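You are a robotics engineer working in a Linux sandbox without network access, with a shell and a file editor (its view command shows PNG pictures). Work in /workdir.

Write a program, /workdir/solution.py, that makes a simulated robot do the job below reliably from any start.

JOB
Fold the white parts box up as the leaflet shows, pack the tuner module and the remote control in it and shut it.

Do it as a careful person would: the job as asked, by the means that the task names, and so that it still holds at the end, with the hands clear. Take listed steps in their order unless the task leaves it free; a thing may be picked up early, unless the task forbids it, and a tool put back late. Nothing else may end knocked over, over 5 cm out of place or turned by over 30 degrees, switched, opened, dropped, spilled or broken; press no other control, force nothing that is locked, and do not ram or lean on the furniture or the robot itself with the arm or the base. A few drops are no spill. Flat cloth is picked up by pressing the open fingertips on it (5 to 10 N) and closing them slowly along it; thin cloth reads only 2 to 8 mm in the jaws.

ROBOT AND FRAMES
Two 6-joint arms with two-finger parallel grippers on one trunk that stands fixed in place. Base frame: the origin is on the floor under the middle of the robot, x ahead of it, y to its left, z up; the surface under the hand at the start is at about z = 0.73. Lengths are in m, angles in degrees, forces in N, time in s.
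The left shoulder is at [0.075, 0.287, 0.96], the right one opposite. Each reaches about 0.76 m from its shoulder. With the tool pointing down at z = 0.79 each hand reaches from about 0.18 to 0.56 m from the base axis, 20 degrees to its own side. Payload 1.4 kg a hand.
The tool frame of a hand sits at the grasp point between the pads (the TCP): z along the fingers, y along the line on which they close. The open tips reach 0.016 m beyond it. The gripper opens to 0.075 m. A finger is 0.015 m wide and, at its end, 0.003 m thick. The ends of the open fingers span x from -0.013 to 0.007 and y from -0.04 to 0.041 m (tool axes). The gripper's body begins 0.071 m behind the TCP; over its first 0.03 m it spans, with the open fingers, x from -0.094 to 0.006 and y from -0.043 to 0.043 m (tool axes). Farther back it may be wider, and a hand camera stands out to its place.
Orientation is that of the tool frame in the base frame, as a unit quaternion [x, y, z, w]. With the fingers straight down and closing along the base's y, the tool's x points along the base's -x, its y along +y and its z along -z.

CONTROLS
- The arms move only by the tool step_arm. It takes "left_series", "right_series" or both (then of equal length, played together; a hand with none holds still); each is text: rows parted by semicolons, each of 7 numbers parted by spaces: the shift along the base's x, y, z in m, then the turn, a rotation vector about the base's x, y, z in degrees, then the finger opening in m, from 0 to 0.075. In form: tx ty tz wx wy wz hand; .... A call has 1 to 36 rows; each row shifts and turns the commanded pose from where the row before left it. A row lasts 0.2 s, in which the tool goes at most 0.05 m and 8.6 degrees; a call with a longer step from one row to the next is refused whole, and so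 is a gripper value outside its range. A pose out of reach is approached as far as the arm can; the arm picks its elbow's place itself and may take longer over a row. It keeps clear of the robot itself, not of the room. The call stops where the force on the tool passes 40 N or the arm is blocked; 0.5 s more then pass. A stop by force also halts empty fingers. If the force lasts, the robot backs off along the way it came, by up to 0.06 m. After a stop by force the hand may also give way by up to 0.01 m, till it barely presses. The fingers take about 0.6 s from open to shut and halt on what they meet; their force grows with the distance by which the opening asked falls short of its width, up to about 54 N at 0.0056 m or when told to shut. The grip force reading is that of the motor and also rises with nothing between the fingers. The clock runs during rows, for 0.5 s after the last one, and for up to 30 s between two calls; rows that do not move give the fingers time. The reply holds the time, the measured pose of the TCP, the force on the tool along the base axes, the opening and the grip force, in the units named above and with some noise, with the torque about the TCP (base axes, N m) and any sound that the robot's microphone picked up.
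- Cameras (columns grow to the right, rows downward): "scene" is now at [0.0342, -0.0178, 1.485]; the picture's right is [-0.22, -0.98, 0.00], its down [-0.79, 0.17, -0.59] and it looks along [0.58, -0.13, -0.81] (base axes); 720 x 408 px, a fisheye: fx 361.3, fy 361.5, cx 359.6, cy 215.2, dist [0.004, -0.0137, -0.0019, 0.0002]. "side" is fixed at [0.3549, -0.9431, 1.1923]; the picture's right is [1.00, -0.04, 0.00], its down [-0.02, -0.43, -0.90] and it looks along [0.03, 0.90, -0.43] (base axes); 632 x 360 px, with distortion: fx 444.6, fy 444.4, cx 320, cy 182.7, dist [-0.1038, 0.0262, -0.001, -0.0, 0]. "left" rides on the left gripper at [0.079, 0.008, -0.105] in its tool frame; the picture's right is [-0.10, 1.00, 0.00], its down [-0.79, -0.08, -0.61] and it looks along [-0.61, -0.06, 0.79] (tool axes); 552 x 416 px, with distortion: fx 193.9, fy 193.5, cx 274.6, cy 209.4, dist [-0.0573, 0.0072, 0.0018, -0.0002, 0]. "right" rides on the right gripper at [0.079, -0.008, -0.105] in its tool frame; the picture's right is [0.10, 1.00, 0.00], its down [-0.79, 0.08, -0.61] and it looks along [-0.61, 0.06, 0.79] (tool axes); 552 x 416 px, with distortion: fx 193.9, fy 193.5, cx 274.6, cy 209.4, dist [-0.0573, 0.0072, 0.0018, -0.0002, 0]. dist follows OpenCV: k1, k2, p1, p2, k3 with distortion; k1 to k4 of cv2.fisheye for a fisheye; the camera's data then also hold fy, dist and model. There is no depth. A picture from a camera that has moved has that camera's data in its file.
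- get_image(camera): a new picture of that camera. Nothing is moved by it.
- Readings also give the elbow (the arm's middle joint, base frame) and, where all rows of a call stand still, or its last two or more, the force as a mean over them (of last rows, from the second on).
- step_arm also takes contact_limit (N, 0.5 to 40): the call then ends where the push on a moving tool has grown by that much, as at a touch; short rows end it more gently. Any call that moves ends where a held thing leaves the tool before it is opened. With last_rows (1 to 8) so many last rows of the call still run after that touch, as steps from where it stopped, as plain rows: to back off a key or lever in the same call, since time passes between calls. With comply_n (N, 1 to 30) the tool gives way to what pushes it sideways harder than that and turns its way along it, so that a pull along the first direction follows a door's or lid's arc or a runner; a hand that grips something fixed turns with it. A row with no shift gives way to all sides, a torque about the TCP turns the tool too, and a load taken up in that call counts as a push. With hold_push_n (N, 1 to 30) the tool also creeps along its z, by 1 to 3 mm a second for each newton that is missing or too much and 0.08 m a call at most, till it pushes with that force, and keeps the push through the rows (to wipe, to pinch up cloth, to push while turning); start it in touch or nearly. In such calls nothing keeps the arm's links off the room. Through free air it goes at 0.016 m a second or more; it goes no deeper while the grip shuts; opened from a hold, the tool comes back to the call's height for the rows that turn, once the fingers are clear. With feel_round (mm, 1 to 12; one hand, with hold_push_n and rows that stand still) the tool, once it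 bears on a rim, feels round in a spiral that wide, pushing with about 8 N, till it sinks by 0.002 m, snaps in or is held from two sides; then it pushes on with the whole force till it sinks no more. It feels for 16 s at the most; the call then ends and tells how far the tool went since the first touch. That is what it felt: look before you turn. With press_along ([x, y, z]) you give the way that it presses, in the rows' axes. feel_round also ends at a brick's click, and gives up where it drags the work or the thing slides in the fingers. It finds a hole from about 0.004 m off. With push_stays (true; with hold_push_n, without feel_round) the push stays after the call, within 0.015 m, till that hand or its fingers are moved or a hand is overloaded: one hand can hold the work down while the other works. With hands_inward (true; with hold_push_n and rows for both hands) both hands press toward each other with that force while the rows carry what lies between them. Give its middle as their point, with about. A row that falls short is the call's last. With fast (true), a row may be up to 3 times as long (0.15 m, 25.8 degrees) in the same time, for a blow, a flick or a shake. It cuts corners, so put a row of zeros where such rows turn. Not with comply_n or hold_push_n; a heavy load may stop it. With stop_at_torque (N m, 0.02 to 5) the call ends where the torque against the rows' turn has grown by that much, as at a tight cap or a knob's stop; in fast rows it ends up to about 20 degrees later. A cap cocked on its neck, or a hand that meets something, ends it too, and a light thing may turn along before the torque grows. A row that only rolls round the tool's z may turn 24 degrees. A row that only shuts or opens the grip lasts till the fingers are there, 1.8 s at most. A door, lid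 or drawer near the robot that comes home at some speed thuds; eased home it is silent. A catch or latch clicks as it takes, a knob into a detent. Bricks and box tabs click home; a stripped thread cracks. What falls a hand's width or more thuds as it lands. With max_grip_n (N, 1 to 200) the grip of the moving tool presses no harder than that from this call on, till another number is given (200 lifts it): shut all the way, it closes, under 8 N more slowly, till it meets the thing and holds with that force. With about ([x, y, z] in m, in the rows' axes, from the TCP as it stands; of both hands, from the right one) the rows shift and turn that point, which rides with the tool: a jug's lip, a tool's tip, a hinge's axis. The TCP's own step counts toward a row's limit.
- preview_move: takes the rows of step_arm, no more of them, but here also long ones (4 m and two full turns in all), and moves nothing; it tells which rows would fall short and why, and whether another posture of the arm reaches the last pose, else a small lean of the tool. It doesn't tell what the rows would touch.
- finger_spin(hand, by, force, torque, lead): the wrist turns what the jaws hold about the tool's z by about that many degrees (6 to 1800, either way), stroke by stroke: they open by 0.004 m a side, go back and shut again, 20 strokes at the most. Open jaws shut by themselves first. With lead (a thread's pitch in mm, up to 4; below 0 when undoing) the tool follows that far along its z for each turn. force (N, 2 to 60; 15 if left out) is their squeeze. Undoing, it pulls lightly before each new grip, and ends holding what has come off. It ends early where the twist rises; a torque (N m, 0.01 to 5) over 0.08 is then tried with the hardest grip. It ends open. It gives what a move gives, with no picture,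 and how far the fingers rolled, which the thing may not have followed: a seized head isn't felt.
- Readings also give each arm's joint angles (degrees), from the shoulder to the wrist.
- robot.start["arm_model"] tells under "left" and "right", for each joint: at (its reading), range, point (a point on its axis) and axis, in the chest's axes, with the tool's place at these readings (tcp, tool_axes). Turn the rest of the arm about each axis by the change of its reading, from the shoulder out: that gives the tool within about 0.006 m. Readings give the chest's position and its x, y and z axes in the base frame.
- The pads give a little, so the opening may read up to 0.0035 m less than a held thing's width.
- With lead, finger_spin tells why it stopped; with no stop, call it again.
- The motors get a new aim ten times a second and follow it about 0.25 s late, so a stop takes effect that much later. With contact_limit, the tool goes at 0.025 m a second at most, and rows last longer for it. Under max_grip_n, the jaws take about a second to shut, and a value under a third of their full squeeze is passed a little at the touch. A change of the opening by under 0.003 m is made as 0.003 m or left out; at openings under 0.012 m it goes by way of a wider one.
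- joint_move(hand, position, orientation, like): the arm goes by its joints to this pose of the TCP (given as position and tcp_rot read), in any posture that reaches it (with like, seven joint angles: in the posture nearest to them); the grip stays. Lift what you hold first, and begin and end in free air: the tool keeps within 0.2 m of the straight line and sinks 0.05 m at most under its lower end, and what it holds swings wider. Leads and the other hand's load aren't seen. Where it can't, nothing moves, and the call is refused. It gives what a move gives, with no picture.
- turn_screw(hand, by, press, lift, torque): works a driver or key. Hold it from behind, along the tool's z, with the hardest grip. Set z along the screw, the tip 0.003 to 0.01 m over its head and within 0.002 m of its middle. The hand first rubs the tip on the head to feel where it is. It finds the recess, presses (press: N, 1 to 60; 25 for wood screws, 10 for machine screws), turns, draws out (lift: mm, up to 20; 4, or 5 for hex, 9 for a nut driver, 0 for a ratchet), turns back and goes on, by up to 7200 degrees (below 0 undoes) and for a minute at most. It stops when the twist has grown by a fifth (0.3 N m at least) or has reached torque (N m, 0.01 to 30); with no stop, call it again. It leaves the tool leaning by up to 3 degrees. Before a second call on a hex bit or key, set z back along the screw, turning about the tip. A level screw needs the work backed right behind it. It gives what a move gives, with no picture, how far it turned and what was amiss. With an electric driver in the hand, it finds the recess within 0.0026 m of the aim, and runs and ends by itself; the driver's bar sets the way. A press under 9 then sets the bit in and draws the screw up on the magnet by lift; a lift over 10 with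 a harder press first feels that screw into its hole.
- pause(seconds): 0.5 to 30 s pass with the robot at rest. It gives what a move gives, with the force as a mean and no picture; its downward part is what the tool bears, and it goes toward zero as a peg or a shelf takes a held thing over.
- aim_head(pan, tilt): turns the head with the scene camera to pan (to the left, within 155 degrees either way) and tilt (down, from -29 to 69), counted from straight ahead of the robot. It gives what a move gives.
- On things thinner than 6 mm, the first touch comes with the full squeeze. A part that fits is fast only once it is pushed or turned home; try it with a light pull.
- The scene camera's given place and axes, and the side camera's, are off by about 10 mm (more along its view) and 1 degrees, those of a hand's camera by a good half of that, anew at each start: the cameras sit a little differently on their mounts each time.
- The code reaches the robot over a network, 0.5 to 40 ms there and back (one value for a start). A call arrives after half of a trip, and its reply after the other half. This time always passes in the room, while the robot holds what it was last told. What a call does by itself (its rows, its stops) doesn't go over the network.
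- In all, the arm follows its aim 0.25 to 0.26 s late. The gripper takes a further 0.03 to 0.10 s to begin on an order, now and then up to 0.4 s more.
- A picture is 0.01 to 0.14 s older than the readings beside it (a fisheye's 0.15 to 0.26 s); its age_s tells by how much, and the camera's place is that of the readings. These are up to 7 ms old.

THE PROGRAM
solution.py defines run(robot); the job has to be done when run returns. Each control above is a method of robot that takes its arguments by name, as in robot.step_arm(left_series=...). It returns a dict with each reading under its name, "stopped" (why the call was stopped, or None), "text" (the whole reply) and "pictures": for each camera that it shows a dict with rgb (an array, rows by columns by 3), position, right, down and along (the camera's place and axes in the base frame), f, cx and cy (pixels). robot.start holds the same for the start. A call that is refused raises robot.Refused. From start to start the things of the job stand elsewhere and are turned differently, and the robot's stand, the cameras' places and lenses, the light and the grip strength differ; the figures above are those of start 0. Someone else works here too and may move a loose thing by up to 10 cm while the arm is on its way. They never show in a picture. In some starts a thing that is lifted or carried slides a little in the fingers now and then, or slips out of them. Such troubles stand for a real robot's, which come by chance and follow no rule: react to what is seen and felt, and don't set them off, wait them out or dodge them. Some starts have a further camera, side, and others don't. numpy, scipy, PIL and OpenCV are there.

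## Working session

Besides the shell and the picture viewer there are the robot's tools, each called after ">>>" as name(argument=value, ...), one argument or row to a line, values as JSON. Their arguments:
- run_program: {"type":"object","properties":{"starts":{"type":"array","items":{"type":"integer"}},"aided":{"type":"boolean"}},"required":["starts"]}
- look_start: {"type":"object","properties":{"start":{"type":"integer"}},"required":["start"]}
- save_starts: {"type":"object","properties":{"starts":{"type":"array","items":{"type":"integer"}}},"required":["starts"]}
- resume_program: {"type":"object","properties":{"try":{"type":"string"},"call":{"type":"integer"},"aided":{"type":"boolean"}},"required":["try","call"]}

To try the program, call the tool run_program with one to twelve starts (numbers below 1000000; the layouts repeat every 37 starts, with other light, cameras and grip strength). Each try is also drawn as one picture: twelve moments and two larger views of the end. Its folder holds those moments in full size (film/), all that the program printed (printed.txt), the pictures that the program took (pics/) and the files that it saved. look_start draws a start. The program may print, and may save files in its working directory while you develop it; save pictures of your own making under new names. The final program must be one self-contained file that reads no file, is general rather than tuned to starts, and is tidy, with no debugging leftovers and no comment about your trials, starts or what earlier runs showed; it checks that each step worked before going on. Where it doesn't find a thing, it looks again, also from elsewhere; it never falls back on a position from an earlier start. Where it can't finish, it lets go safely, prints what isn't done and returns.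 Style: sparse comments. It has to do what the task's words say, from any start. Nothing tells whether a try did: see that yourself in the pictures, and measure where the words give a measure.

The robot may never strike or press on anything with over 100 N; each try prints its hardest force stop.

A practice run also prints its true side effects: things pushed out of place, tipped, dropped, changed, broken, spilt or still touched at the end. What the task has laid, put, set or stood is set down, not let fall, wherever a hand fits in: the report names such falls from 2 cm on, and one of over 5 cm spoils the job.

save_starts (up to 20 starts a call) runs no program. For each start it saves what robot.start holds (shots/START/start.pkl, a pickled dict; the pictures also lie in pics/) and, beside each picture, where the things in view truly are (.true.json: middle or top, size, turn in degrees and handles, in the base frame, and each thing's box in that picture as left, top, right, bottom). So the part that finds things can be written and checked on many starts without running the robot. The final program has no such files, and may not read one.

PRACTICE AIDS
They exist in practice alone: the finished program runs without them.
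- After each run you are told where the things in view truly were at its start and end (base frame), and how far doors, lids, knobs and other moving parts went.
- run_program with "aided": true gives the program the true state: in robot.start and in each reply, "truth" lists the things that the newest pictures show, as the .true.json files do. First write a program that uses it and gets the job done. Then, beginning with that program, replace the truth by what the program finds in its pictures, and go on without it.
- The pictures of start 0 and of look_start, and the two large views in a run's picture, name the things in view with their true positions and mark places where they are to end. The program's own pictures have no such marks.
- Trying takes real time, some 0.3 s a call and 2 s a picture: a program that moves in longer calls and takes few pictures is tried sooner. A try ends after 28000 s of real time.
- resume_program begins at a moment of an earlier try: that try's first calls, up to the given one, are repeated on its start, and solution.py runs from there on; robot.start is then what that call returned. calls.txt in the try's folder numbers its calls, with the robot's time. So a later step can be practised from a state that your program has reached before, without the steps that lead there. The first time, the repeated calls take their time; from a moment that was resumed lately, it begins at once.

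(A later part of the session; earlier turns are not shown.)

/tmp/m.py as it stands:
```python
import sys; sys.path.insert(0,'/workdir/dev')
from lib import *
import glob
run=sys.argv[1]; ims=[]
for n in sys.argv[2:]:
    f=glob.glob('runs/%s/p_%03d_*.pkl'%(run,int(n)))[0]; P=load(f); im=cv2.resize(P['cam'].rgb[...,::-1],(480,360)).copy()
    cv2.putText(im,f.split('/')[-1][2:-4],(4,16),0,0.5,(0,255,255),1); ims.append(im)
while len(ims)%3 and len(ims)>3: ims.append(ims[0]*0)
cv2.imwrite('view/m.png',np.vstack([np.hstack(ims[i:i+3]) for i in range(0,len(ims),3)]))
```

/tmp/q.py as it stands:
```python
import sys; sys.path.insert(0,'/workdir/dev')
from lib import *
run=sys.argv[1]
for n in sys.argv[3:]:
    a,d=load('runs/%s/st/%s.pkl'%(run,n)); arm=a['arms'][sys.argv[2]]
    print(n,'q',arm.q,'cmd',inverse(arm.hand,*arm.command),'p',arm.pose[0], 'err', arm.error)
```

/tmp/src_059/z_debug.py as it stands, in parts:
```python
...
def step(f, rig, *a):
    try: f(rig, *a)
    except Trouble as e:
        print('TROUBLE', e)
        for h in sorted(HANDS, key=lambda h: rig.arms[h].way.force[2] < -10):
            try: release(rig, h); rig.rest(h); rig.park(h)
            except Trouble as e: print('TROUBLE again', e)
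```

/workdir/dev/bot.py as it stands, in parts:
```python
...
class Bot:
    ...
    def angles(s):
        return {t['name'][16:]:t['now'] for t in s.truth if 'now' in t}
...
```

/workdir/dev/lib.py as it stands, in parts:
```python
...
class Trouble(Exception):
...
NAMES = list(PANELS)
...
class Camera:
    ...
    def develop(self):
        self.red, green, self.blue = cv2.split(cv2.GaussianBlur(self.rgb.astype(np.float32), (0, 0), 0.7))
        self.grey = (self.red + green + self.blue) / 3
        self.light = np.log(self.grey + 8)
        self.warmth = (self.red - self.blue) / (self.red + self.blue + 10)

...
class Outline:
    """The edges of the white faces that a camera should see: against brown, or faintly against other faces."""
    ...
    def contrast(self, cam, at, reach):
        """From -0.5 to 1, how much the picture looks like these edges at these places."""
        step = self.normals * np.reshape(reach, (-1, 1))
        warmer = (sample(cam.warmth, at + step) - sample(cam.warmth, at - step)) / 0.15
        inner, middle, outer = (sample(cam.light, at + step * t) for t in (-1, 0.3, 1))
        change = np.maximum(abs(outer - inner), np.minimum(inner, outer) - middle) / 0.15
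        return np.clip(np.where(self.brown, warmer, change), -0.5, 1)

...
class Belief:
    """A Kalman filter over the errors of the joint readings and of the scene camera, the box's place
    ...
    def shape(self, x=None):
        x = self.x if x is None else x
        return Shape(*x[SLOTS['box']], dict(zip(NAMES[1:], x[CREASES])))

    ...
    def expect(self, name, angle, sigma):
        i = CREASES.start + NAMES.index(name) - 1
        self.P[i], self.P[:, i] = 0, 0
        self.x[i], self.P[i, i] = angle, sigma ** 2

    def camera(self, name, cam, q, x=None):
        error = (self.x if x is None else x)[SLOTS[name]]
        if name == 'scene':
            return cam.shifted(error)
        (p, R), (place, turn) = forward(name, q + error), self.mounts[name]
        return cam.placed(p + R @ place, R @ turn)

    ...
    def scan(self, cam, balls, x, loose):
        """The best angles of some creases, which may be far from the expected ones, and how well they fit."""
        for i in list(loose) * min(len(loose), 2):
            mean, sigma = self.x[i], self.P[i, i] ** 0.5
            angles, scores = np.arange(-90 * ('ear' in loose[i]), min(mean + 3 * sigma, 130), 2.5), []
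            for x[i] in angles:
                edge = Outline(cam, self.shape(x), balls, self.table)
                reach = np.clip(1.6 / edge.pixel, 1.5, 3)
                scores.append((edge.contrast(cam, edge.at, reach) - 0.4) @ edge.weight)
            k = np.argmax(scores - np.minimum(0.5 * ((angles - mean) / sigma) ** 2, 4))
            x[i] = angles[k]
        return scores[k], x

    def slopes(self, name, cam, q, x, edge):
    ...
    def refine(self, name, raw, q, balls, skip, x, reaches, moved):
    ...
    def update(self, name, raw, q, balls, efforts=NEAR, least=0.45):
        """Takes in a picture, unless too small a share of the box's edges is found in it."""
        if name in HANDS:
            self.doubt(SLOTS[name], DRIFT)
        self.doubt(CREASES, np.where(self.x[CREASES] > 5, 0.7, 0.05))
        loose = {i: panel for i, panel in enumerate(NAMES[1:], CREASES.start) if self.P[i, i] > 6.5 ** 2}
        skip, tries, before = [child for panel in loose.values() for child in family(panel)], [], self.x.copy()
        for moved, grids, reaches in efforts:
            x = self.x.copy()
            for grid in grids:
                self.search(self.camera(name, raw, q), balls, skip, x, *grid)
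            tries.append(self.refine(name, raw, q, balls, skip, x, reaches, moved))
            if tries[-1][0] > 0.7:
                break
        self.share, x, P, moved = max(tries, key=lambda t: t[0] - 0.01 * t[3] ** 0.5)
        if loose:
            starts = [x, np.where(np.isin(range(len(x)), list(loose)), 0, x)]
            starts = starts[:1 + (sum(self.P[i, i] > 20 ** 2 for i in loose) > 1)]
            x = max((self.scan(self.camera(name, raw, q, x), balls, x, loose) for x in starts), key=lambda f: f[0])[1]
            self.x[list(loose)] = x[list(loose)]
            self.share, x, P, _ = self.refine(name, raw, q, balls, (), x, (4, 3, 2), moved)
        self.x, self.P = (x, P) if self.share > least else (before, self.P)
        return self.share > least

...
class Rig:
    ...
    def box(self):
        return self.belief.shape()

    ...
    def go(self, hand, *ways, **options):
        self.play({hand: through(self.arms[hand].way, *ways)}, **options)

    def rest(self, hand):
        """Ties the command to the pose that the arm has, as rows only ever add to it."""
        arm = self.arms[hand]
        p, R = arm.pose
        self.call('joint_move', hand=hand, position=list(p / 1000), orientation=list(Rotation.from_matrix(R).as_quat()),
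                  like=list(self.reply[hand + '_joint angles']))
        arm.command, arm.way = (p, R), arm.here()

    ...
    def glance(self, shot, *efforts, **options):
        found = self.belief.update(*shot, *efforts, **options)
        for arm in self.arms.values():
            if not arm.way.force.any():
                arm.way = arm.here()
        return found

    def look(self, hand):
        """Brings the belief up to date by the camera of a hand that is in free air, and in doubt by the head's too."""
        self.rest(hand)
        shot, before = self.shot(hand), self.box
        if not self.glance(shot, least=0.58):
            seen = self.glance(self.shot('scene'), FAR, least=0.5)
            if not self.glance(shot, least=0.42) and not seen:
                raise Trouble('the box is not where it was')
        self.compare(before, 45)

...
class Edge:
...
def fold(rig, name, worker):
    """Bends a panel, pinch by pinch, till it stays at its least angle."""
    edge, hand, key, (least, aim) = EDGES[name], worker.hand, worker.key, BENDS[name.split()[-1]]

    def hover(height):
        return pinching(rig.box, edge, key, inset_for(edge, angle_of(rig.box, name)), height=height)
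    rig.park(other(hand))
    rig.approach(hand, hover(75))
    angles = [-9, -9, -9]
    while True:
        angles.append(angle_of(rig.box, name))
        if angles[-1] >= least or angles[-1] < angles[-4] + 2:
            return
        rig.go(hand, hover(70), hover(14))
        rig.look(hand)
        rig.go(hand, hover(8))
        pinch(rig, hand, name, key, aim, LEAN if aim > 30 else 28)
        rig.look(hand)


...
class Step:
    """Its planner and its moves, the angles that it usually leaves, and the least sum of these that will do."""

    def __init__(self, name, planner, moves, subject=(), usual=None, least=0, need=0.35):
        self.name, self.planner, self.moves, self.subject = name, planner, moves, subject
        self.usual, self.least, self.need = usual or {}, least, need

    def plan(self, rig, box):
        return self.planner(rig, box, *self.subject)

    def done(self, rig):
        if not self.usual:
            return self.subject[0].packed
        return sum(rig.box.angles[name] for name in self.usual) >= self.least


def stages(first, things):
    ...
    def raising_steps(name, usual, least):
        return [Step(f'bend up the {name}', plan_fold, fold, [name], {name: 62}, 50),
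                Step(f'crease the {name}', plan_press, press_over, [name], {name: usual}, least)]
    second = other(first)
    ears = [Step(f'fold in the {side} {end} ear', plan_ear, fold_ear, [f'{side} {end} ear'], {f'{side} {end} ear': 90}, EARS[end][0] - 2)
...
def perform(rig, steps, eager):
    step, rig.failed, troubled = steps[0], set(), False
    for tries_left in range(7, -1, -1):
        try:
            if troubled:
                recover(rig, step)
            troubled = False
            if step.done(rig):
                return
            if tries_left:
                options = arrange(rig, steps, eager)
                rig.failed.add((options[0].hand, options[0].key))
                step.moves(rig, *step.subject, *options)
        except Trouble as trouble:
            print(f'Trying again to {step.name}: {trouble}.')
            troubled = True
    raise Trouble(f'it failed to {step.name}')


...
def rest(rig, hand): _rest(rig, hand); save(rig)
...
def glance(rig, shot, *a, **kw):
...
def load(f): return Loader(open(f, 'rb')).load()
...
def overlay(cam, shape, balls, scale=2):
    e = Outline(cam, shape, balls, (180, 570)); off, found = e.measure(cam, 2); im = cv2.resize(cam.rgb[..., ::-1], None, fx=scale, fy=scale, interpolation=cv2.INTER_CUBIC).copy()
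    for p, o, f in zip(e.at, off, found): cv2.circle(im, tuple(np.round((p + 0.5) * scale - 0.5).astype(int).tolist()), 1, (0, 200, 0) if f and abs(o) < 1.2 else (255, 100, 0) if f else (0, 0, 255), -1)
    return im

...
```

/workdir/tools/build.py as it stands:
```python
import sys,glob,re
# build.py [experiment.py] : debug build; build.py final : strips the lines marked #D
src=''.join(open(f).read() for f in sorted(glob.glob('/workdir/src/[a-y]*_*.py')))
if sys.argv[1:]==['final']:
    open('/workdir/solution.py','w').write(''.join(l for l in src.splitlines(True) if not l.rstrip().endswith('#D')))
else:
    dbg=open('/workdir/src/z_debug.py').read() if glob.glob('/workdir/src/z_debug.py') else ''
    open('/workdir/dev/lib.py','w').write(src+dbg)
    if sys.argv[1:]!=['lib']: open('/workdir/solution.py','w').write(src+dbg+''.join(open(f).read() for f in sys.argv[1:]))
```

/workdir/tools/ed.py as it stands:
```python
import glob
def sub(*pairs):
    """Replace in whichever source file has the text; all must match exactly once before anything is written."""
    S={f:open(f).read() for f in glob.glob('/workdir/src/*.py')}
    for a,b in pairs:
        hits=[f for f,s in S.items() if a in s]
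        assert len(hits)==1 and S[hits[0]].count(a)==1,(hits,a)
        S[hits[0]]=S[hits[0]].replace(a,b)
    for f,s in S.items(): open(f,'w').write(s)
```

```bash
cd /workdir; grep -B5 -A5 -E "(174|355) >>" runs/075_start120/log.txt | cut -c1-180; grep -A22 "== shut" runs/075_start119/log.txt | head -40 | cut -c1-180
```

```text
138 SHIFT 418 158 149 -> 413 145 179 left (right side, 0, 1, 0, 1) 0.6 |
144 shifted | l tip 98 -1 36 err 1 -1 0 F -0 0 -1 g 2.4 | | box moved -7 -11 29 tilt 0
147 == bend up the left side (left, 0, -1, 0) 1.20 at 412 146 179 |
157 pinch from -0 inset 11 top 53 end 63 wait 0.0 | l tip -84 -1 69 err 2 -1 -6 F -1 -1 3 g 74.8 | Lside 10
166 pinch from 11 inset 11 top 64 end 61 wait 0.0 | l tip -84 1 73 err 1 1 -2 F -1 -1 3 g 74.8 | Lside 24 | box moved -6 0 1 tilt 0
   174 >> ['stopped in row 11 (left hand): the force on the tool passed its limit at 40 N (the readings are from after the stop); the commanded pose is now the measured one'] ['1 1
176 pinch from 24 inset 15 top 81 end 55 wait 0.0 | l tip -69 -5 63 err 13 -5 -12 F -2 -0 5 g 74.6 | Lside 32 | box moved -11 0 1 tilt 0
   181 VISION left False 0.54 4.9 -3.3 -0.3 {}
   182 VISION scene True 0.84 1.6 -6.0 -0.6 {}
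186 pinch from 32 inset 18 top 93 end 49 wait 0.0 | l tip -77 -1 73 err 1 -1 -2 F -0 -1 3 g 75.0 | Lside 41
   191 VISION left False 0.57 2.0 -5.6 -0.4 {}
--
334 open | l tip -18 -70 87 err 2 -0 -1 F -1 -0 4 g 30.0 |
336 == bend up the right wing (right, 0, 1, 12) 0.33 at 395 144 179 |
   342 VISION right False 0.57 0.3 -5.5 -1.4 {}
   343 VISION scene True 0.74 0.8 -5.3 -1.4 {}
347 pinch from -0 inset 19 top 60 end 59 wait 0.0 | r tip 74 213 74 err 1 0 -1 F 2 1 6 g 74.8 | Rwing 26
   355 >> ['stopped in row 17 (right hand): the force on the tool passed its limit at 40 N (the readings are from after the stop); the commanded pose is now the measured one'] ['-1
357 pinch from 27 inset 23 top 150 end 15 wait 0.0 | r tip 24 216 69 err -5 3 -6 F 3 0 3 g 74.8 | Rwing 59 | box moved -1 5 0 tilt 0
359 == crease the right wing (right, 0, -90, 5, -25) (left, -60 100 3, 50, 10, 0) 1.00 at 396 147 180 |
369 pressed | r tip 58 219 8 err 3 6 -4 F -1 -0 -3 g 0.0 | Rwing 170
370 up | r tip 111 213 82 err 1 -0 -0 F 1 2 5 g 0.0 | Rwing 101
   372 VISION right True 0.72 0.1 -6.9 -1.1 {'Rwing': '82/101'}
456 == shut the lid (right, 0, 1, 0) (left, 0, 1, 12) 1.00 at 403 -25 179 |
465 over 55 | r tip 1 31 90 err 1 1 2 F 0 -2 -5 g 0.0 HOLD -0.3 | back 91 lid 52
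466 ready | l tip 1 -96 122 err 1 -1 -1 F 0 -0 0 g 0.0 HOLD 3.4 |
467 58 54 1 | l tip 2 -90 112 err 2 -3 -1 F -1 3 -4 g 0.0 HOLD 5.6 | lid 54 flap 50
467  | r tip 1 30 89 err 1 -0 1 F 0 -3 -6 g 0.0 HOLD 2.3 |
468 58 85 1 | l tip 2 -77 88 err 2 -5 -3 F 0 3 2 g 0.0 HOLD 5.2 | flap 80
468  | r tip 1 29 88 err 1 -1 1 F 0 -3 -6 g 0.0 HOLD -0.9 |
469 57 110 1 | l tip 3 -63 82 err 3 -11 -2 F -1 8 -5 g 0.0 HOLD 3.2 | flap 96
469  | r tip 1 30 89 err 1 -1 1 F -0 -3 -2 g 0.0 HOLD 4.3 |
470 58 110 1 | l tip 3 -63 82 err 3 -10 -0 F -1 8 -6 g 0.0 HOLD 5.0 |
470  | r tip 1 29 89 err 1 -0 1 F 0 -4 -5 g 0.0 HOLD 6.6 |
471 64 4 350 60 | r tip 1 28 87 err 1 1 4 F -0 -5 -9 g 0.0 HOLD 5.9 | lid 56
471  | l tip 3 -63 82 err 3 -10 -0 F -1 8 -6 g 0.0 HOLD 8.8 |
472 70 4 500 60 | r tip 1 28 86 err 1 3 8 F 0 -7 -16 g 0.0 HOLD 6.0 |
472  | l tip 3 -63 82 err 3 -10 -0 F -1 8 -6 g 0.0 |
473 76 4 650 60 | r tip 1 29 85 err 1 6 12 F 0 -8 -21 g 0.0 HOLD 6.1 |
473  | l tip 3 -63 82 err 3 -10 -0 F -1 8 -5 g 0.0 |
474 tucked 66 | r tip 1 26 82 err 1 4 12 F 0 -5 -12 g 0.0 | lid 63 flap 72
Trying again to shut the lid: the flap did not go into the box.
   478 ROUTE right gaps -2 150 115 at [ 0 10  2] of 11
   483 VISION scene True 0.79 -0.7 5.1 0.9 {}
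483 == shut the lid (right, 0, 1, -12) (left, 0, 1, 0) 0.97 at 399 -25 180 | back 49 lid 41 flap 45
492 over 60 | r tip 1 26 88 err 1 -4 1 F 0 -0 -3 g 0.0 HOLD -1.8 | back 87 lid 64 | box moved -2 3 0 tilt 0
493 ready | l tip -1 -94 120 err -1 1 0 F 0 0 -1 g 0.0 HOLD 2.4 |
494 58 58 1 | l tip 1 -83 107 err 1 3 -2 F 0 2 -2 g 0.0 HOLD 0.6 | RBear 95 lid 68 flap 56
494  | r tip 1 26 86 err 1 -4 -2 F -0 -0 -1 g 0.0 HOLD -0.3 |
495 58 85 1 | l tip 0 -68 92 err 0 4 0 F -0 2 2 g 0.0 HOLD -0.8 | RBear 93 LBear 93 back 86 flap 85
495  | r tip 0 26 87 err 0 -4 -0 F -1 -1 -0 g 0.0 HOLD 0.5 |
496 57 110 1 | l tip 1 -49 83 err 1 3 -2 F 0 3 -0 g 0.0 HOLD 0.8 | RBear 91 LBear 91 flap 109
496  | r tip 0 26 87 err 0 -5 -1 F -1 -1 0 g 0.0 HOLD 1.6 |
497 58 110 1 | l tip 0 -50 82 err 0 3 0 F -0 3 -1 g 0.0 HOLD 2.3 |
497  | r tip -0 25 87 err -0 -5 -1 F 0 -2 -3 g 0.0 HOLD 1.8 |
498 64 4 350 63 | r tip 0 23 86 err 0 -4 3 F 0 -4 -8 g 0.0 HOLD 0.8 |
498  | l tip 0 -50 82 err 0 3 -0 F -0 3 -1 g 0.0 HOLD 6.7 |
499 70 4 500 74 | r tip -0 20 76 err -0 -5 -2 F 1 -3 -10 g 0.0 HOLD 1.6 | RBear 90 lid 78
499  | l tip -1 -52 80 err -1 1 -2 F -0 3 0 g 0.0 |
500 76 4 650 78 | r tip -1 20 72 err -1 -4 -1 F 0 -4 -13 g 0.0 HOLD -0.3 | LBear 89 back 87 lid 82 flap 106
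500  | l tip -1 -54 78 err -1 -1 -4 F 0 3 1 g 0.0 |
501 tucked 86 | r tip -1 19 65 err -1 -4 -5 F 0 -0 -4 g 0.0 | lid 91 flap 89
504 shut 92 | l tip 2 -39 57 err 2 -1 -0 F -0 1 -2 g 0.0 HOLD 4.6 | lid 94 flap 86
```

```bash
cd /workdir; python /tmp/m.py 075_start114 19 22 28 31 32 38; sed -n 62,82p runs/075_start114/log.txt | cut -c1-170; python /tmp/q.py 075_start114 left 17 18 21 23 24 25 26 27 30
```

```text
   137 VISION left True 0.73 11.3 -17.9 -2.5 {}
139 pressed | l tip -19 -15 0 err 37 -15 -27 F 2 1 -12 g 0.0 | Lside 16
140 up | l tip -118 -2 88 err 2 -2 -2 F 0 -1 2 g 0.0 |
   142 VISION left True 0.83 11.3 -18.0 -2.5 {'Lside': '22/16'}
   146 VISION right True 0.87 11.3 -18.0 -2.5 {}
146 == crease the left side (left, 0, -90, -10, -25) (right, 50 100 3, -130, 10, 90) 1.00 at 423 112 174 |
   149 VISION right True 0.87 11.3 -18.0 -2.5 {}
   153 VISION left False 0.52 11.3 -18.0 -2.5 {}
   154 VISION scene True 0.84 11.2 -18.0 -2.5 {}
   154 VISION left True 0.52 11.1 -18.0 -2.5 {}
156 pressed | l tip -56 -6 22 err 0 -6 -5 F 5 0 -12 g 0.0 | LFear -19 Lside 145 LBear -19
157 up | l tip -117 -1 86 err 3 -1 -4 F 1 -1 4 g 0.0 | LFear -6 Lside 85 LBear -6
   159 VISION left True 0.72 11.0 -18.0 -2.5 {}
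   163 VISION right True 0.87 11.0 -18.0 -2.5 {}
163 SHIFT 423 112 175 -> 398 20 179 left (left side, 0, -1, -20, 1) 0.6 |
   167 VISION left True 0.79 11.1 -18.2 -2.5 {}
169 shifted | l tip -97 -1 32 err 2 -1 -4 F -0 0 -1 g 2.2 | | box moved -22 -91 5 tilt 0
   172 VISION left True 0.79 6.8 -15.9 -3.0 {}
172 == bend up the right side (left, 0, -1, 25) 0.60 at 398 23 179 |
   175 VISION left True 0.78 6.5 -15.3 -3.1 {}
   178 VISION left True 0.69 6.5 -15.2 -3.1 {}
17 q [ 16.6  70.3  33.4  83.5  90.8 102.3] cmd [ 16.2  68.   34.4  83.6  90.3 102. ] p [527.5 118.6 809.2] err [ 0.9  0.5 -1.1 -3.7 -1.3 -0.2]
18 q [ 16.7  69.7  33.5  83.1  90.9 102.3] cmd [ 16.6  70.3  33.4  83.5  90.8 102.3] p [530.1 117.  813.9] err [ 0.9  0.5 -1.1 -3.7 -1.3 -0.2]
21 q [ 16.4  72.8  41.7  73.4  90.6 102.1] cmd [ 16.4  73.1  41.1  73.7  90.7 102.1] p [523.7 120.4 751.1] err [ 0.9  0.6 -1.1 -3.8 -1.3 -0.2]
23 q [ 16.7  73.5  40.5  72.6  91.  102.5] cmd [ 16.5  74.1  40.4  72.4  91.3 102.7] p [530.3 116.9 749.7] err [ 0.9  0.5 -1.2 -3.8 -1.4 -0.3]
24 q [ 16.4  68.8  51.2  65.   91.6 102.7] cmd [ 16.4  76.1  53.5  59.5  97.7 103.5] p [525.9 123.4 743.6] err [ 0.9  0.5 -1.2 -3.8 -1.4 -0.3]
25 q [ 17.1  62.1  62.8  54.9  92.4 102.8] cmd [ 16.8  62.5  63.   54.7  92.  102.4] p [526.4 118.6 751.2] err [ 0.9  0.5 -1.2 -3.8 -1.4 -0.3]
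26 q [ 16.4  73.6  29.1  87.2  90.7 101.9] cmd [ 16.2  71.6  29.7  86.   90.4 101.9] p [521.4 121.2 801. ] err [ 0.9  0.5 -1.2 -3.8 -1.4 -0.3]
27 q [ 16.6  73.9  27.6  88.4  90.7 102.1] cmd [ 16.4  73.6  29.1  87.2  90.7 101.9] p [521.  120.3 804.4] err [ 0.9  0.5 -1.2 -3.8 -1.4 -0.3]
30 q [ 16.7  60.4  59.5  64.7  90.7 103. ] cmd [ 16.8  61.7  58.8  64.4  90.7 102.9] p [510.2 122.5 779.9] err [ 0.9  0.5 -1.2 -4.8 -1.3 -0.2]
```

View /workdir/view/m.png

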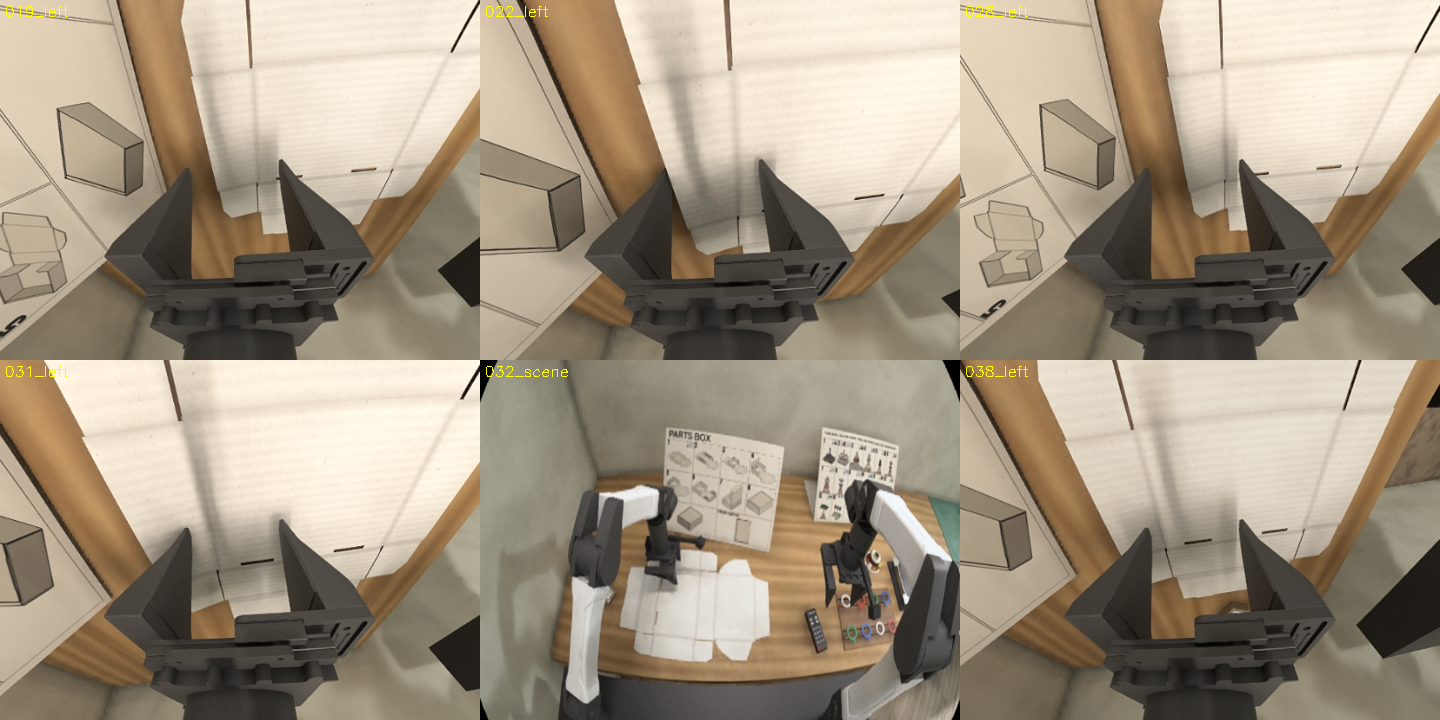

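```bash
cd /workdir; PYTHONPATH=tools python - <<'EOF'
from ed import sub
sub(('''    def look(self, hand):
        """Brings the belief up to date by the camera of a hand that is in free air, and in doubt by the head's too."""
        self.rest(hand)
        shot, before = self.shot(hand), self.box
        if not self.glance(shot, least=0.58):
''','''    def look(self, hand, unsure=None):
        """Brings the belief up to date by the camera of a hand that is in free air, and in doubt by the head's too."""
        self.rest(hand)
        shot, before = self.shot(hand), self.box
        found = self.glance(shot, least=0.58)
        if unsure and not found:
            self.belief.expect(unsure, before.angles[unsure], 15)
            found = self.glance(shot, least=0.58)
        if not found:
'''),
("""        if angles[-1] >= least or angles[-1] < angles[-4] + 2:
            return
        rig.go(hand, hover(70), hover(14))
        rig.look(hand)
""","""        if angles[-1] >= least:
            return
        if angles[-1] < angles[-4] + 2:
            raise Trouble(f'the {name} bends no further')
        rig.go(hand, hover(70), hover(14))
        rig.look(hand, name if name != 'top' else None)
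"""),
('''    """Its planner and its moves, the angles that it usually leaves, and the least sum of these that will do."""

    def __init__(self, name, planner, moves, subject=(), usual=None, least=0, need=0.35):
        self.name, self.planner, self.moves, self.subject = name, planner, moves, subject
        self.usual, self.least, self.need = usual or {}, least, need
''','''    """Its planner and its moves, the angles that it usually leaves, the least sum of these that will do,
    the margin that it should have, and the step on which it builds."""

    def __init__(self, name, planner, moves, subject=(), usual=None, least=0, need=0.35, basis=None):
        self.name, self.planner, self.moves, self.subject = name, planner, moves, subject
        self.usual, self.least, self.need, self.basis = usual or {}, least, need, basis
'''),
("""    def done(self, rig):
        if not self.usual:
            return self.subject[0].packed
        return sum(rig.box.angles[name] for name in self.usual) >= self.least
""","""    def done(self, rig, slack=0):
        if not self.usual:
            return self.subject[0].packed
        return sum(rig.box.angles[name] for name in self.usual) >= self.least - slack
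"""),
("""        return [Step(f'bend up the {name}', plan_fold, fold, [name], {name: 62}, 50),
                Step(f'crease the {name}', plan_press, press_over, [name], {name: usual}, least)]
""","""        bend = Step(f'bend up the {name}', plan_fold, fold, [name], {name: 62}, 50)
        return [bend, Step(f'crease the {name}', plan_press, press_over, [name], {name: usual}, least, basis=bend)]
"""),
("""            if tries_left:
                options""","""            if tries_left:
                if step.basis and not step.basis.done(rig, 10):
                    perform(rig, [step.basis, *steps], False)
                options"""),
)
EOF
python tools/build.py lib; cat > /tmp/t.py <<'EOF'
import sys; sys.path.insert(0,'/workdir/dev')
from lib import *
for n in (28,31,38,41,51,61,71):
    P=load('runs/075_start114/p_%03d_left.pkl'%n); cam=P['cam']; cam.develop(); B=P['belief']
    a=B.shape().angles['left side']; f=B.update('left',cam,P['q']['left'],P['balls'],least=0.58); s=B.share
    if not f:
        B.expect('left side',a,15); f=B.update('left',cam,P['q']['left'],P['balls'],least=0.58)
    print(n,'prior %.0f'%a,'%.2f'%s,f,'%.2f'%B.share,'%.0f'%B.shape().angles['left side'],P['angles']['left side'],B.x[18:21]-P['pose'])
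EOF
python /tmp/t.py; grep -c "pinch from" runs/0[67][35]*/log.txt | tr '\n' ' ' | sed 's/runs.//g; s/.log.txt//g'
```

```text
28 prior 31 0.64 True 0.64 29 21.4 [ 2.  -9.3 -2.2]
31 prior 29 0.34 False 0.42 29 15.4 [ 1.  -9.3 -2.2]
38 prior 73 0.70 True 0.70 51 11.2 [ 17.6 -10.8  -1.9]
41 prior 51 0.51 False 0.54 51 8.7 [ 17.6 -10.8  -1.9]
51 prior 52 0.54 True 0.67 8 9.5 [ 13.  -11.9  -2.3]
61 prior 52 0.57 False 0.51 52 9.7 [ 12.  -12.7  -2.3]
71 prior 53 0.57 False 0.51 53 8.6 [ 11.3 -13.2  -1.7]
063_start37:22 063_start47:8 063_start49:17 063_start50:21 063_start55:17 063_start63:20 063_start68:19 063_start71:25 065_start75:19 065_start76:8 065_start77:12 065_start79:9 065_start80:23 065_start81:26 065_start82:11 065_start83:0 065_start84:19 065_start85:5 065_start88:19 065_start89:12 073_start79:0 075_start114:23 075_start116:22 075_start119:18 075_start120:23 
```

```bash
cd /workdir; sed -n 95,150p src/c_see.py; cat > /tmp/t.py <<'EOF'
import sys; sys.path.insert(0,'/workdir/dev')
from lib import *
ims=[]
for n in (28,41):
    P=load('runs/075_start114/p_%03d_left.pkl'%n); cam=P['cam']; cam.develop(); B0=P['belief']
    sc=[]
    for a in range(0,80,5):
        B=copy.deepcopy(B0); B.expect('left side',a,1); e=Outline(B.camera('left',cam,P['q']['left']),B.shape(),P['balls'],B.table); c=B.camera('left',cam,P['q']['left'])
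        sc.append('%d:%.0f'%(a,(e.contrast(c,e.at,np.clip(1.6/e.pixel,1.5,3))-0.4)@e.weight))
    print(n,*sc)
    for a in (P['angles']['left side'],B0.shape().angles['left side']):
        B=copy.deepcopy(B0); B.expect('left side',a,3); B.update('left',cam,P['q']['left'],P['balls'],least=0.1); print(a,B.share,B.shape().angles['left side'],B.x[18:21]-P['pose'])
        ims.append(overlay(B.camera('left',cam,P['q']['left']),B.shape(),P['balls'],1.3))
cv2.imwrite('view/m.png',np.vstack([np.hstack(ims[:2]),np.hstack(ims[2:])]))
EOF
python /tmp/t.py
```

```text
             for side in (1, -1) for a, b, ts in zip(corners, corners[1:], spread) for t in ts]
    points, along = map(np.array, zip(*edges))
    grey = first.grey
    soft = np.log(cv2.GaussianBlur(grey, (0, 0), 1.2) + 5)
    normals = first.across(points, along)[1]
    lateral = np.arange(-18, 18.1, 1.5)
    shifts = np.array(list(itertools.product(lateral, lateral, np.arange(-27, 27.1, 3))))
    at = first.project(points - (shifts @ first.R.T)[:, None])
    scores = np.clip(sample(soft, at + 2.5 * normals) - sample(soft, at - 2.5 * normals), -0.3, 0.6).mean(1)
    x, sigma = np.r_[shifts[scores.argmax()], ZERO], np.repeat((6, 0.55), 3)
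    for reach in (3, 2, 2):
        at, normals, _ = first.shifted(x).across(points, along)
        steps = np.arange(-reach - 1, reach + 1.01, 0.5)
        profile = sample(grey, at[:, None] + normals[:, None] * steps[:, None])
        slopes = profile[:, 2:] - profile[:, :-2]
        strength, offset = peak(slopes, slopes, steps[1:-1])
        seen, ok = at + normals * offset[:, None], strength > 6

        def misfit(x):
            return np.r_[dot(first.shifted(x).project(points) - seen, normals)[ok], x / sigma * 0.5]
        x = least_squares(misfit, x, loss='cauchy', f_scale=0.5, x_scale=sigma).x
    cam = first.shifted(x)
    return cam.p, cam.R


class Outline:
    """The edges of the white faces that a camera should see: against brown, or faintly against other faces."""

    def __init__(self, cam, shape, balls, table, skip=()):
        points, face = shape.on(RIM_PANEL, RIM), shape.R[RIM_PANEL, :, 2]
        out = np.einsum('nij,nj->ni', shape.R[RIM_PANEL], RIM_OUT)
        face = face * np.sign(dot(cam.p - points, face))[:, None]
        points = points + face * CARD / 2
        far = norm(points - cam.p, axis=1)
        rays = (points - cam.p) / far[:, None]
        along = np.cross(face, out)
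        beside = np.cross(rays, along)
        beside *= (np.sign(dot(beside, out)) / (norm(beside, axis=1) + 1e-9))[:, None]
        pixel = far / cam.f[0]
        i = np.flatnonzero(cam.sees(points) & (-dot(rays, face) * 40 > 4 * pixel) & (abs(dot(rays, along)) < 0.95))
        i = i[~hidden(cam.p, rays[i], far[i], balls) & ~np.isin(RIM_PANEL[i], [NAMES.index(name) for name in skip])]
        probes = rays[i] + beside[i] * vec(-2.5, 1, 4)[:, None, None] / cam.f[0]
        hits = shape.hits(cam.p, probes.reshape(-1, 3)).reshape(len(NAMES), 3, -1)
        hits[RIM_PANEL[i], :, np.arange(len(i))] = np.inf
        inside, close, outside = hits.min(0)
        ground = points[i, 0] + rays[i, 0] * (points[i, 2] - TABLE) / np.maximum(-rays[i, 2], 1e-6)
        free, shaded = np.isinf(close) & np.isinf(outside), (face[i, 2] < 0.3) & (dot(face, shape.R[RIM_PANEL, :, 2])[i] < 0)
        brown = free & (rays[i, 2] < -0.15) & (ground > table[0]) & (ground < table[1]) & (face[i, 2] > -0.3)
        brown |= RIM_CUT[i] & (-dot(rays[i], out[i]) * CARD > 2.2 * pixel[i])
        faint = RIM_CUT[i] & np.isfinite(outside) & (abs(dot(shape.R[hits[:, 2].argmin(0), :, 2], face[i])) < 0.8)
        faint |= free & (points[i, 2] > TABLE + 8)
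        brown &= ~(shaded & (points[i, 2] < TABLE + 8))
        keep = (np.minimum(inside, close) > far[i] - 3) & (brown | faint)
        i, self.brown = i[keep], brown[keep]
        self.points, self.panel, self.pixel = points[i], RIM_PANEL[i], pixel[i]
        self.at, normals, size = cam.across(self.points, along[i])
28 0:-25 5:-26 10:-29 15:-29 20:-30 25:-31 30:-32 35:-33 40:-37 45:-37 50:-40 55:-42 60:-40 65:-24 70:-42 75:-41
21.4 0.6567220991663757 22.807470450500514 [-0.7 -7.3 -2.4]
30.91258251632391 0.6522134174204095 30.376209716547585 [ 2.5 -9.5 -2.2]
41 0:10 5:18 10:24 15:21 20:11 25:7 30:9 35:13 40:25 45:17 50:10 55:9 60:8 65:6 70:5 75:4
8.7 0.6809427390285876 9.024595777918233 [ 16.  -10.5  -1.7]
50.67118201553197 0.5303552439635653 47.71154348964462 [17.6 -8.7 -1.5]
```

View /workdir/view/m.png

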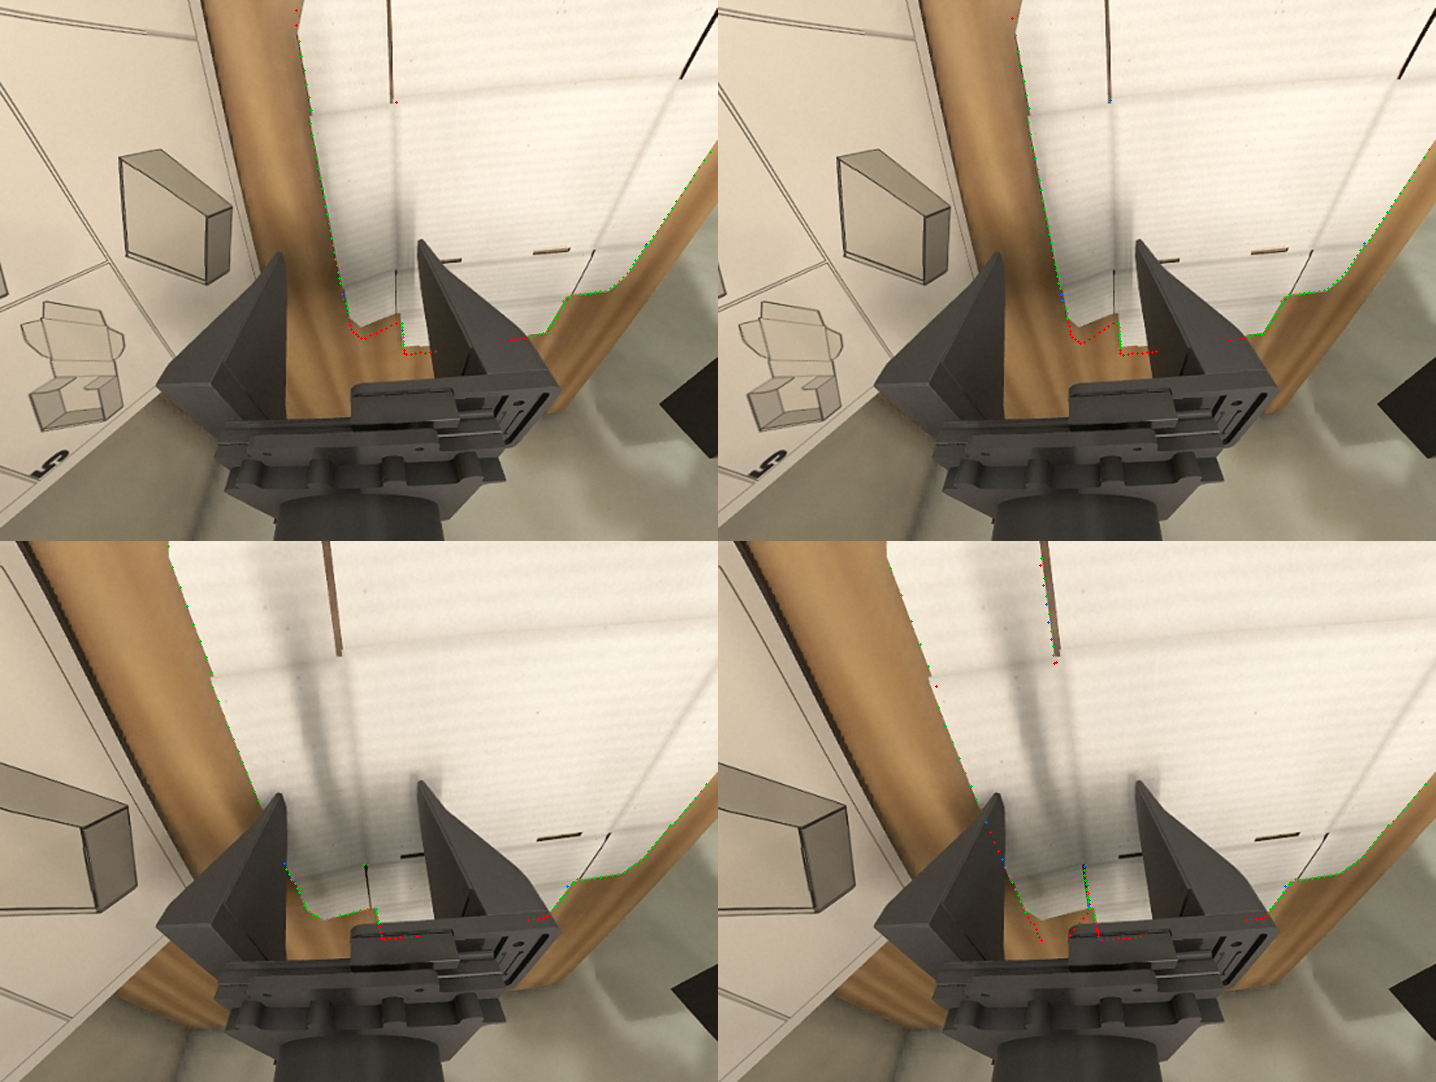

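```bash
cd /workdir; PYTHONPATH=tools python - <<'EOF'
from ed import sub
sub(('''        """The best angles of some creases, which may be far from the expected ones, and how well they fit."""
''','''        """The best angles of some creases, which may be far from the expected ones, and how well they fit.
        A lone panel's edge can look alike at two angles, so its second best is given too."""
'''),
("""            k = np.argmax(scores - np.minimum(0.5 * ((angles - mean) / sigma) ** 2, 4))
            x[i] = angles[k]
        return scores[k], x
""","""            rating = scores - np.minimum(0.5 * ((angles - mean) / sigma) ** 2, 4)
            k = rating.argmax()
            x[i] = angles[k]
        rival, apart = x.copy(), np.where(abs(angles - x[i]) > 15, rating, -np.inf)
        rival[i] = angles[apart.argmax()]
        return scores[k], [x, rival][:1 + (len(loose) == 1 and 'ear' not in loose[i] and apart.max() > rating[k] - 12)]
"""),
("""            x = max((self.scan(self.camera(name, raw, q, x), balls, x, loose) for x in starts), key=lambda f: f[0])[1]
            self.x[list(loose)] = x[list(loose)]
            self.share, x, P, _ = self.refine(name, raw, q, balls, (), x, (4, 3, 2), moved)
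""","""            tries = []
            for x in max((self.scan(self.camera(name, raw, q, x), balls, x, loose) for x in starts), key=lambda f: f[0])[1]:
                self.x[list(loose)] = x[list(loose)]
                tries.append(self.refine(name, raw, q, balls, (), x, (4, 3, 2), moved))
            self.share, x, P, _ = tries[-1] if tries[-1][0] > tries[0][0] + 0.04 else tries[0]
"""))
EOF
python tools/build.py lib; cat > /tmp/t.py <<'EOF'
import sys; sys.path.insert(0,'/workdir/dev')
from lib import *
for n in (28,31,38,41,48,51,58,61,68,71,78):
    P=load('runs/075_start114/p_%03d_left.pkl'%n); cam=P['cam']; cam.develop(); B=P['belief']
    a=B.shape().angles['left side']; f=B.update('left',cam,P['q']['left'],P['balls'],least=0.58); s=B.share
    if not f:
        B.expect('left side',a,15); f=B.update('left',cam,P['q']['left'],P['balls'],least=0.58)
    print(n,'prior %.0f'%a,'%.2f'%s,f,'%.2f'%B.share,'%.0f'%B.shape().angles['left side'],P['angles']['left side'],B.x[18:21]-P['pose'])
EOF
python /tmp/t.py; cat > /tmp/reg2.py <<'EOF'
import sys; sys.path.insert(0,'/workdir/dev')
from lib import *
import glob
from multiprocessing import Pool
def one(f):
    P=load(f); B=P['belief']
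    if P['name']=='scene': return
    loose=[n for i,n in enumerate(NAMES[1:],21) if B.P[i,i]>6.5**2]
    if len(loose)!=1 or 'ear' in loose[0]: return
    cam=P['cam']; cam.develop(); seen=[]; ref=Belief.refine
    def spy(self,*a):
        r=ref(self,*a)
        if a[4]==(): seen.append((r[0],B.shape(r[1]).angles[loose[0]]))
        return r
    Belief.refine=spy; B.update(P['name'],cam,P['q'][P['name']],P['balls'],least=0.42); Belief.refine=ref
    t=P['angles'].get(loose[0],0); a=B.shape().angles[loose[0]]
    if loose[0]=='inner': t+=P['angles'].get('top',0); a+=B.shape().angles['top']
    return f[5:],loose[0],t,a,seen
if __name__=='__main__':
    R=[r for r in Pool(2).map(one,sorted(glob.glob('runs/075*/p_*.pkl')+glob.glob('runs/065_start8*/p_*.pkl'))) if r]
    print(len(R),'with rival',sum(len(r[4])>1 for r in R))
    for f,n,t,a,seen in R:
        if abs(t-a)>6 or len(seen)>1 and seen[1][0]>seen[0][0]: print(f,n,t,'%.0f'%a,' '.join('%.2f@%.0f'%s for s in seen))
EOF
OMP_NUM_THREADS=1 timeout 500 python /tmp/reg2.py
```

```text
28 prior 31 0.64 True 0.64 29 21.4 [ 2.  -9.3 -2.2]
31 prior 29 0.34 False 0.42 29 15.4 [ 1.  -9.3 -2.2]
38 prior 73 0.79 True 0.79 12 11.2 [ 16.  -10.5  -2.1]
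41 prior 51 0.51 True 0.69 10 8.7 [ 16.3 -10.5  -1.8]
48 prior 74 0.84 True 0.84 7 10.1 [ 11.1 -11.7  -2.6]
51 prior 52 0.54 True 0.67 8 9.5 [ 13.  -11.9  -2.3]
58 prior 74 0.78 True 0.78 52 9.7 [ 12.  -12.7  -2.3]
61 prior 52 0.57 True 0.67 9 9.7 [ 12.4 -12.8  -2.3]
68 prior 74 0.83 True 0.83 6 9.6 [ 10.4 -13.1  -2. ]
71 prior 53 0.57 True 0.66 6 8.6 [ 11.7 -13.3  -1.7]
78 prior 74 0.76 True 0.76 54 9.2 [ 10.9 -14.6  -2.1]
243 with rival 50
065_start80/p_466_right.pkl lid 13.8 22 0.55@5 0.72@22
065_start80/p_563_left.pkl lid 93.2 93 0.17@69 0.45@93
065_start81/p_019_right.pkl right side 19.0 19 0.83@19 0.84@18
065_start81/p_354_right.pkl right wing 101.1 111 0.73@111 0.70@80
065_start81/p_371_right.pkl left wing 0.3 -1 0.84@-1 0.84@0
065_start81/p_411_right.pkl left wing 96.7 85 0.82@85 0.64@110
065_start81/p_461_right.pkl lid 12.4 25 0.76@25 0.51@0
065_start81/p_549_left.pkl lid 93.2 93 0.39@59 0.59@93
065_start88/p_294_left.pkl left wing 100.4 90 0.83@90 0.73@124
065_start88/p_394_left.pkl lid 12.4 22 0.71@22
065_start88/p_497_right.pkl lid 92.9 100 0.58@100 0.60@118
075_start114/p_028_left.pkl left side 21.4 29 0.64@29
075_start114/p_038_left.pkl left side 11.2 12 0.70@51 0.79@12
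075_start114/p_048_left.pkl left side 10.1 7 0.77@52 0.84@7
075_start114/p_058_left.pkl left side 9.7 52 0.78@52 0.77@52
075_start114/p_068_left.pkl left side 9.6 6 0.77@53 0.83@6
075_start114/p_078_left.pkl left side 9.2 54 0.76@54 0.76@54
075_start114/p_435_right.pkl right wing 0.4 1 0.75@1 0.76@4
075_start114/p_639_left.pkl lid 93.9 93 0.30@76 0.49@93
075_start116/p_346_right.pkl left wing 101.4 82 0.75@102 0.80@82
075_start116/p_435_right.pkl lid 13.1 23 0.67@23
075_start116/p_521_left.pkl lid 93.2 88 0.25@68 0.27@92
075_start119/p_301_right.pkl left wing 96.9 98 0.81@98 0.82@80
075_start119/p_399_right.pkl lid 9.7 21 0.70@21
075_start119/p_512_left.pkl lid 94.2 95 0.42@62 0.54@95
075_start120/p_094_left.pkl right side 51.3 51 0.86@51 0.87@92
075_start120/p_372_right.pkl right wing 101.0 82 0.72@82 0.65@125
075_start120/p_520_right.pkl lid 9.4 23 0.72@23
```

```bash
cd /workdir; sed -i 's/tries\[-1\]\[0\] > tries\[0\]\[0\] + 0.04/tries[-1][0] > tries[0][0] + 0.05/' src/c_see.py; grep -E "SEEN|FETCH|PACK|SHIFT|DRAG|== pack|Trying" runs/075_start120/log.txt | cut -c1-150 | sed -n 1,60p
```

```text
   7 SEEN tuner  scene True 0.79 at 423 327 err 3 -4 -2 z 0 tilt 0
   7 SEEN remote scene True 0.70 at 403 -238 err -6 -0 -2 z 0 tilt 0
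7 FETCH left (180, 20, 0, 0, 0) (90, 100, 25) 0.4 |
   10 SEEN tuner  left True 0.83 at 429 322 err -4 -3 -1 z 0 tilt 0
   13 SEEN tuner  left True 0.80 at 428 323 err -3 -3 -1 z 0 tilt 0
   17 SEEN tuner  left True 0.74 at 428 324 err -3 -4 0 z 0 tilt 0
   23 SEEN tuner  left True 0.88 at 427 422 err -2 -5 -0 z 0 tilt 0
23 DRAG 519 99 152 -> 398 145 152 left ((130.0), 10, -45) 1.14 |
31 DRAG 459 130 155 -> 398 145 152 left ((50.0), 10, 45) 1.2 | | box moved -68 30 3 tilt 0
39 DRAG 391 148 158 -> 398 145 152 left ((50.0), 10, 0) 1.2 | | box moved -66 18 3 tilt 0
47 DRAG 396 147 158 -> 413 170 158 left ((50.0), 10, 45) 1.2 | | box moved 4 -1 0 tilt 0
138 SHIFT 418 158 149 -> 413 145 179 left (right side, 0, 1, 0, 1) 0.6 |
480 FETCH right (180, 20, 0, 0, 0) (300, 140, 25) 0.4 |
   484 SEEN remote right True 0.83 at 396 -250 err -10 -12 -3 z 0 tilt 0
   487 SEEN remote right True 0.79 at 396 -250 err -9 -13 -2 z 0 tilt 0
   491 SEEN remote right True 0.77 at 402 -252 err -3 -14 -2 z 0 tilt 0
   497 SEEN remote right True 0.83 at 472 -376 err -12 -14 -1 z 0 tilt 0
497 SHIFT 402 139 180 -> 398 -5 179 left (right side, 0, -1, 0, 1) 0.6 |
537 == pack the tuner module (left, 0, 5) 0.84 at 399 3 179 |
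537 PACK left (180, 20, 0, 0, 0, 0, 76) 0.82 |
   541 SEEN tuner  left True 0.84 at 432 412 err -8 5 -2 z 0 tilt 0
   544 SEEN tuner  left True 0.82 at 432 412 err -9 5 -2 z 0 tilt 0
   548 SEEN tuner  left True 0.78 at 432 413 err -9 4 -0 z 0 tilt 0
558 == pack the remote control (right, 0, 20) 0.88 at 399 4 179 |
558 PACK left (0, 20, 0, 0, 0, 0, (231.0746468873167)) -2.24 |
558 FETCH right (180, 20, 35, 40.0, 8) (120, 60, -25) -0.69 |
Trying again to pack the remote control: the remote control is out of reach.
   570 SEEN remote scene True 0.61 at 472 -368 err -11 -6 -6 z 0 tilt 0
570 == pack the remote control (left, 0, 20) 0.88 at 399 5 179 |
570 PACK left (0, 20, 0, 0, 0, 0, (231.28633050574126)) -2.4 |
570 FETCH right (180, 45, -20, 0, 8) (150, 100, 0) 0.4 |
   574 SEEN remote right True 0.70 at 472 -368 err -10 -7 -4 z 0 tilt 0
   577 SEEN remote right True 0.72 at 464 -370 err -18 -6 -4 z 0 tilt 0
   581 SEEN remote right True 0.67 at 470 -369 err -12 -7 -6 z 0 tilt 0
   587 SEEN remote right True 0.82 at 393 -319 err -6 -7 -0 z 0 tilt 0
587 PACK right (180, 20, 0, 0, 0, 0, (231.30436141931705)) 0.88 |
   591 SEEN remote right True 0.85 at 386 -318 err -13 -8 -0 z 0 tilt 0
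   594 SEEN remote right True 0.82 at 385 -320 err -13 -10 -2 z 0 tilt 0
   598 SEEN remote right True 0.79 at 388 -320 err -11 -9 -3 z 0 tilt 0
```

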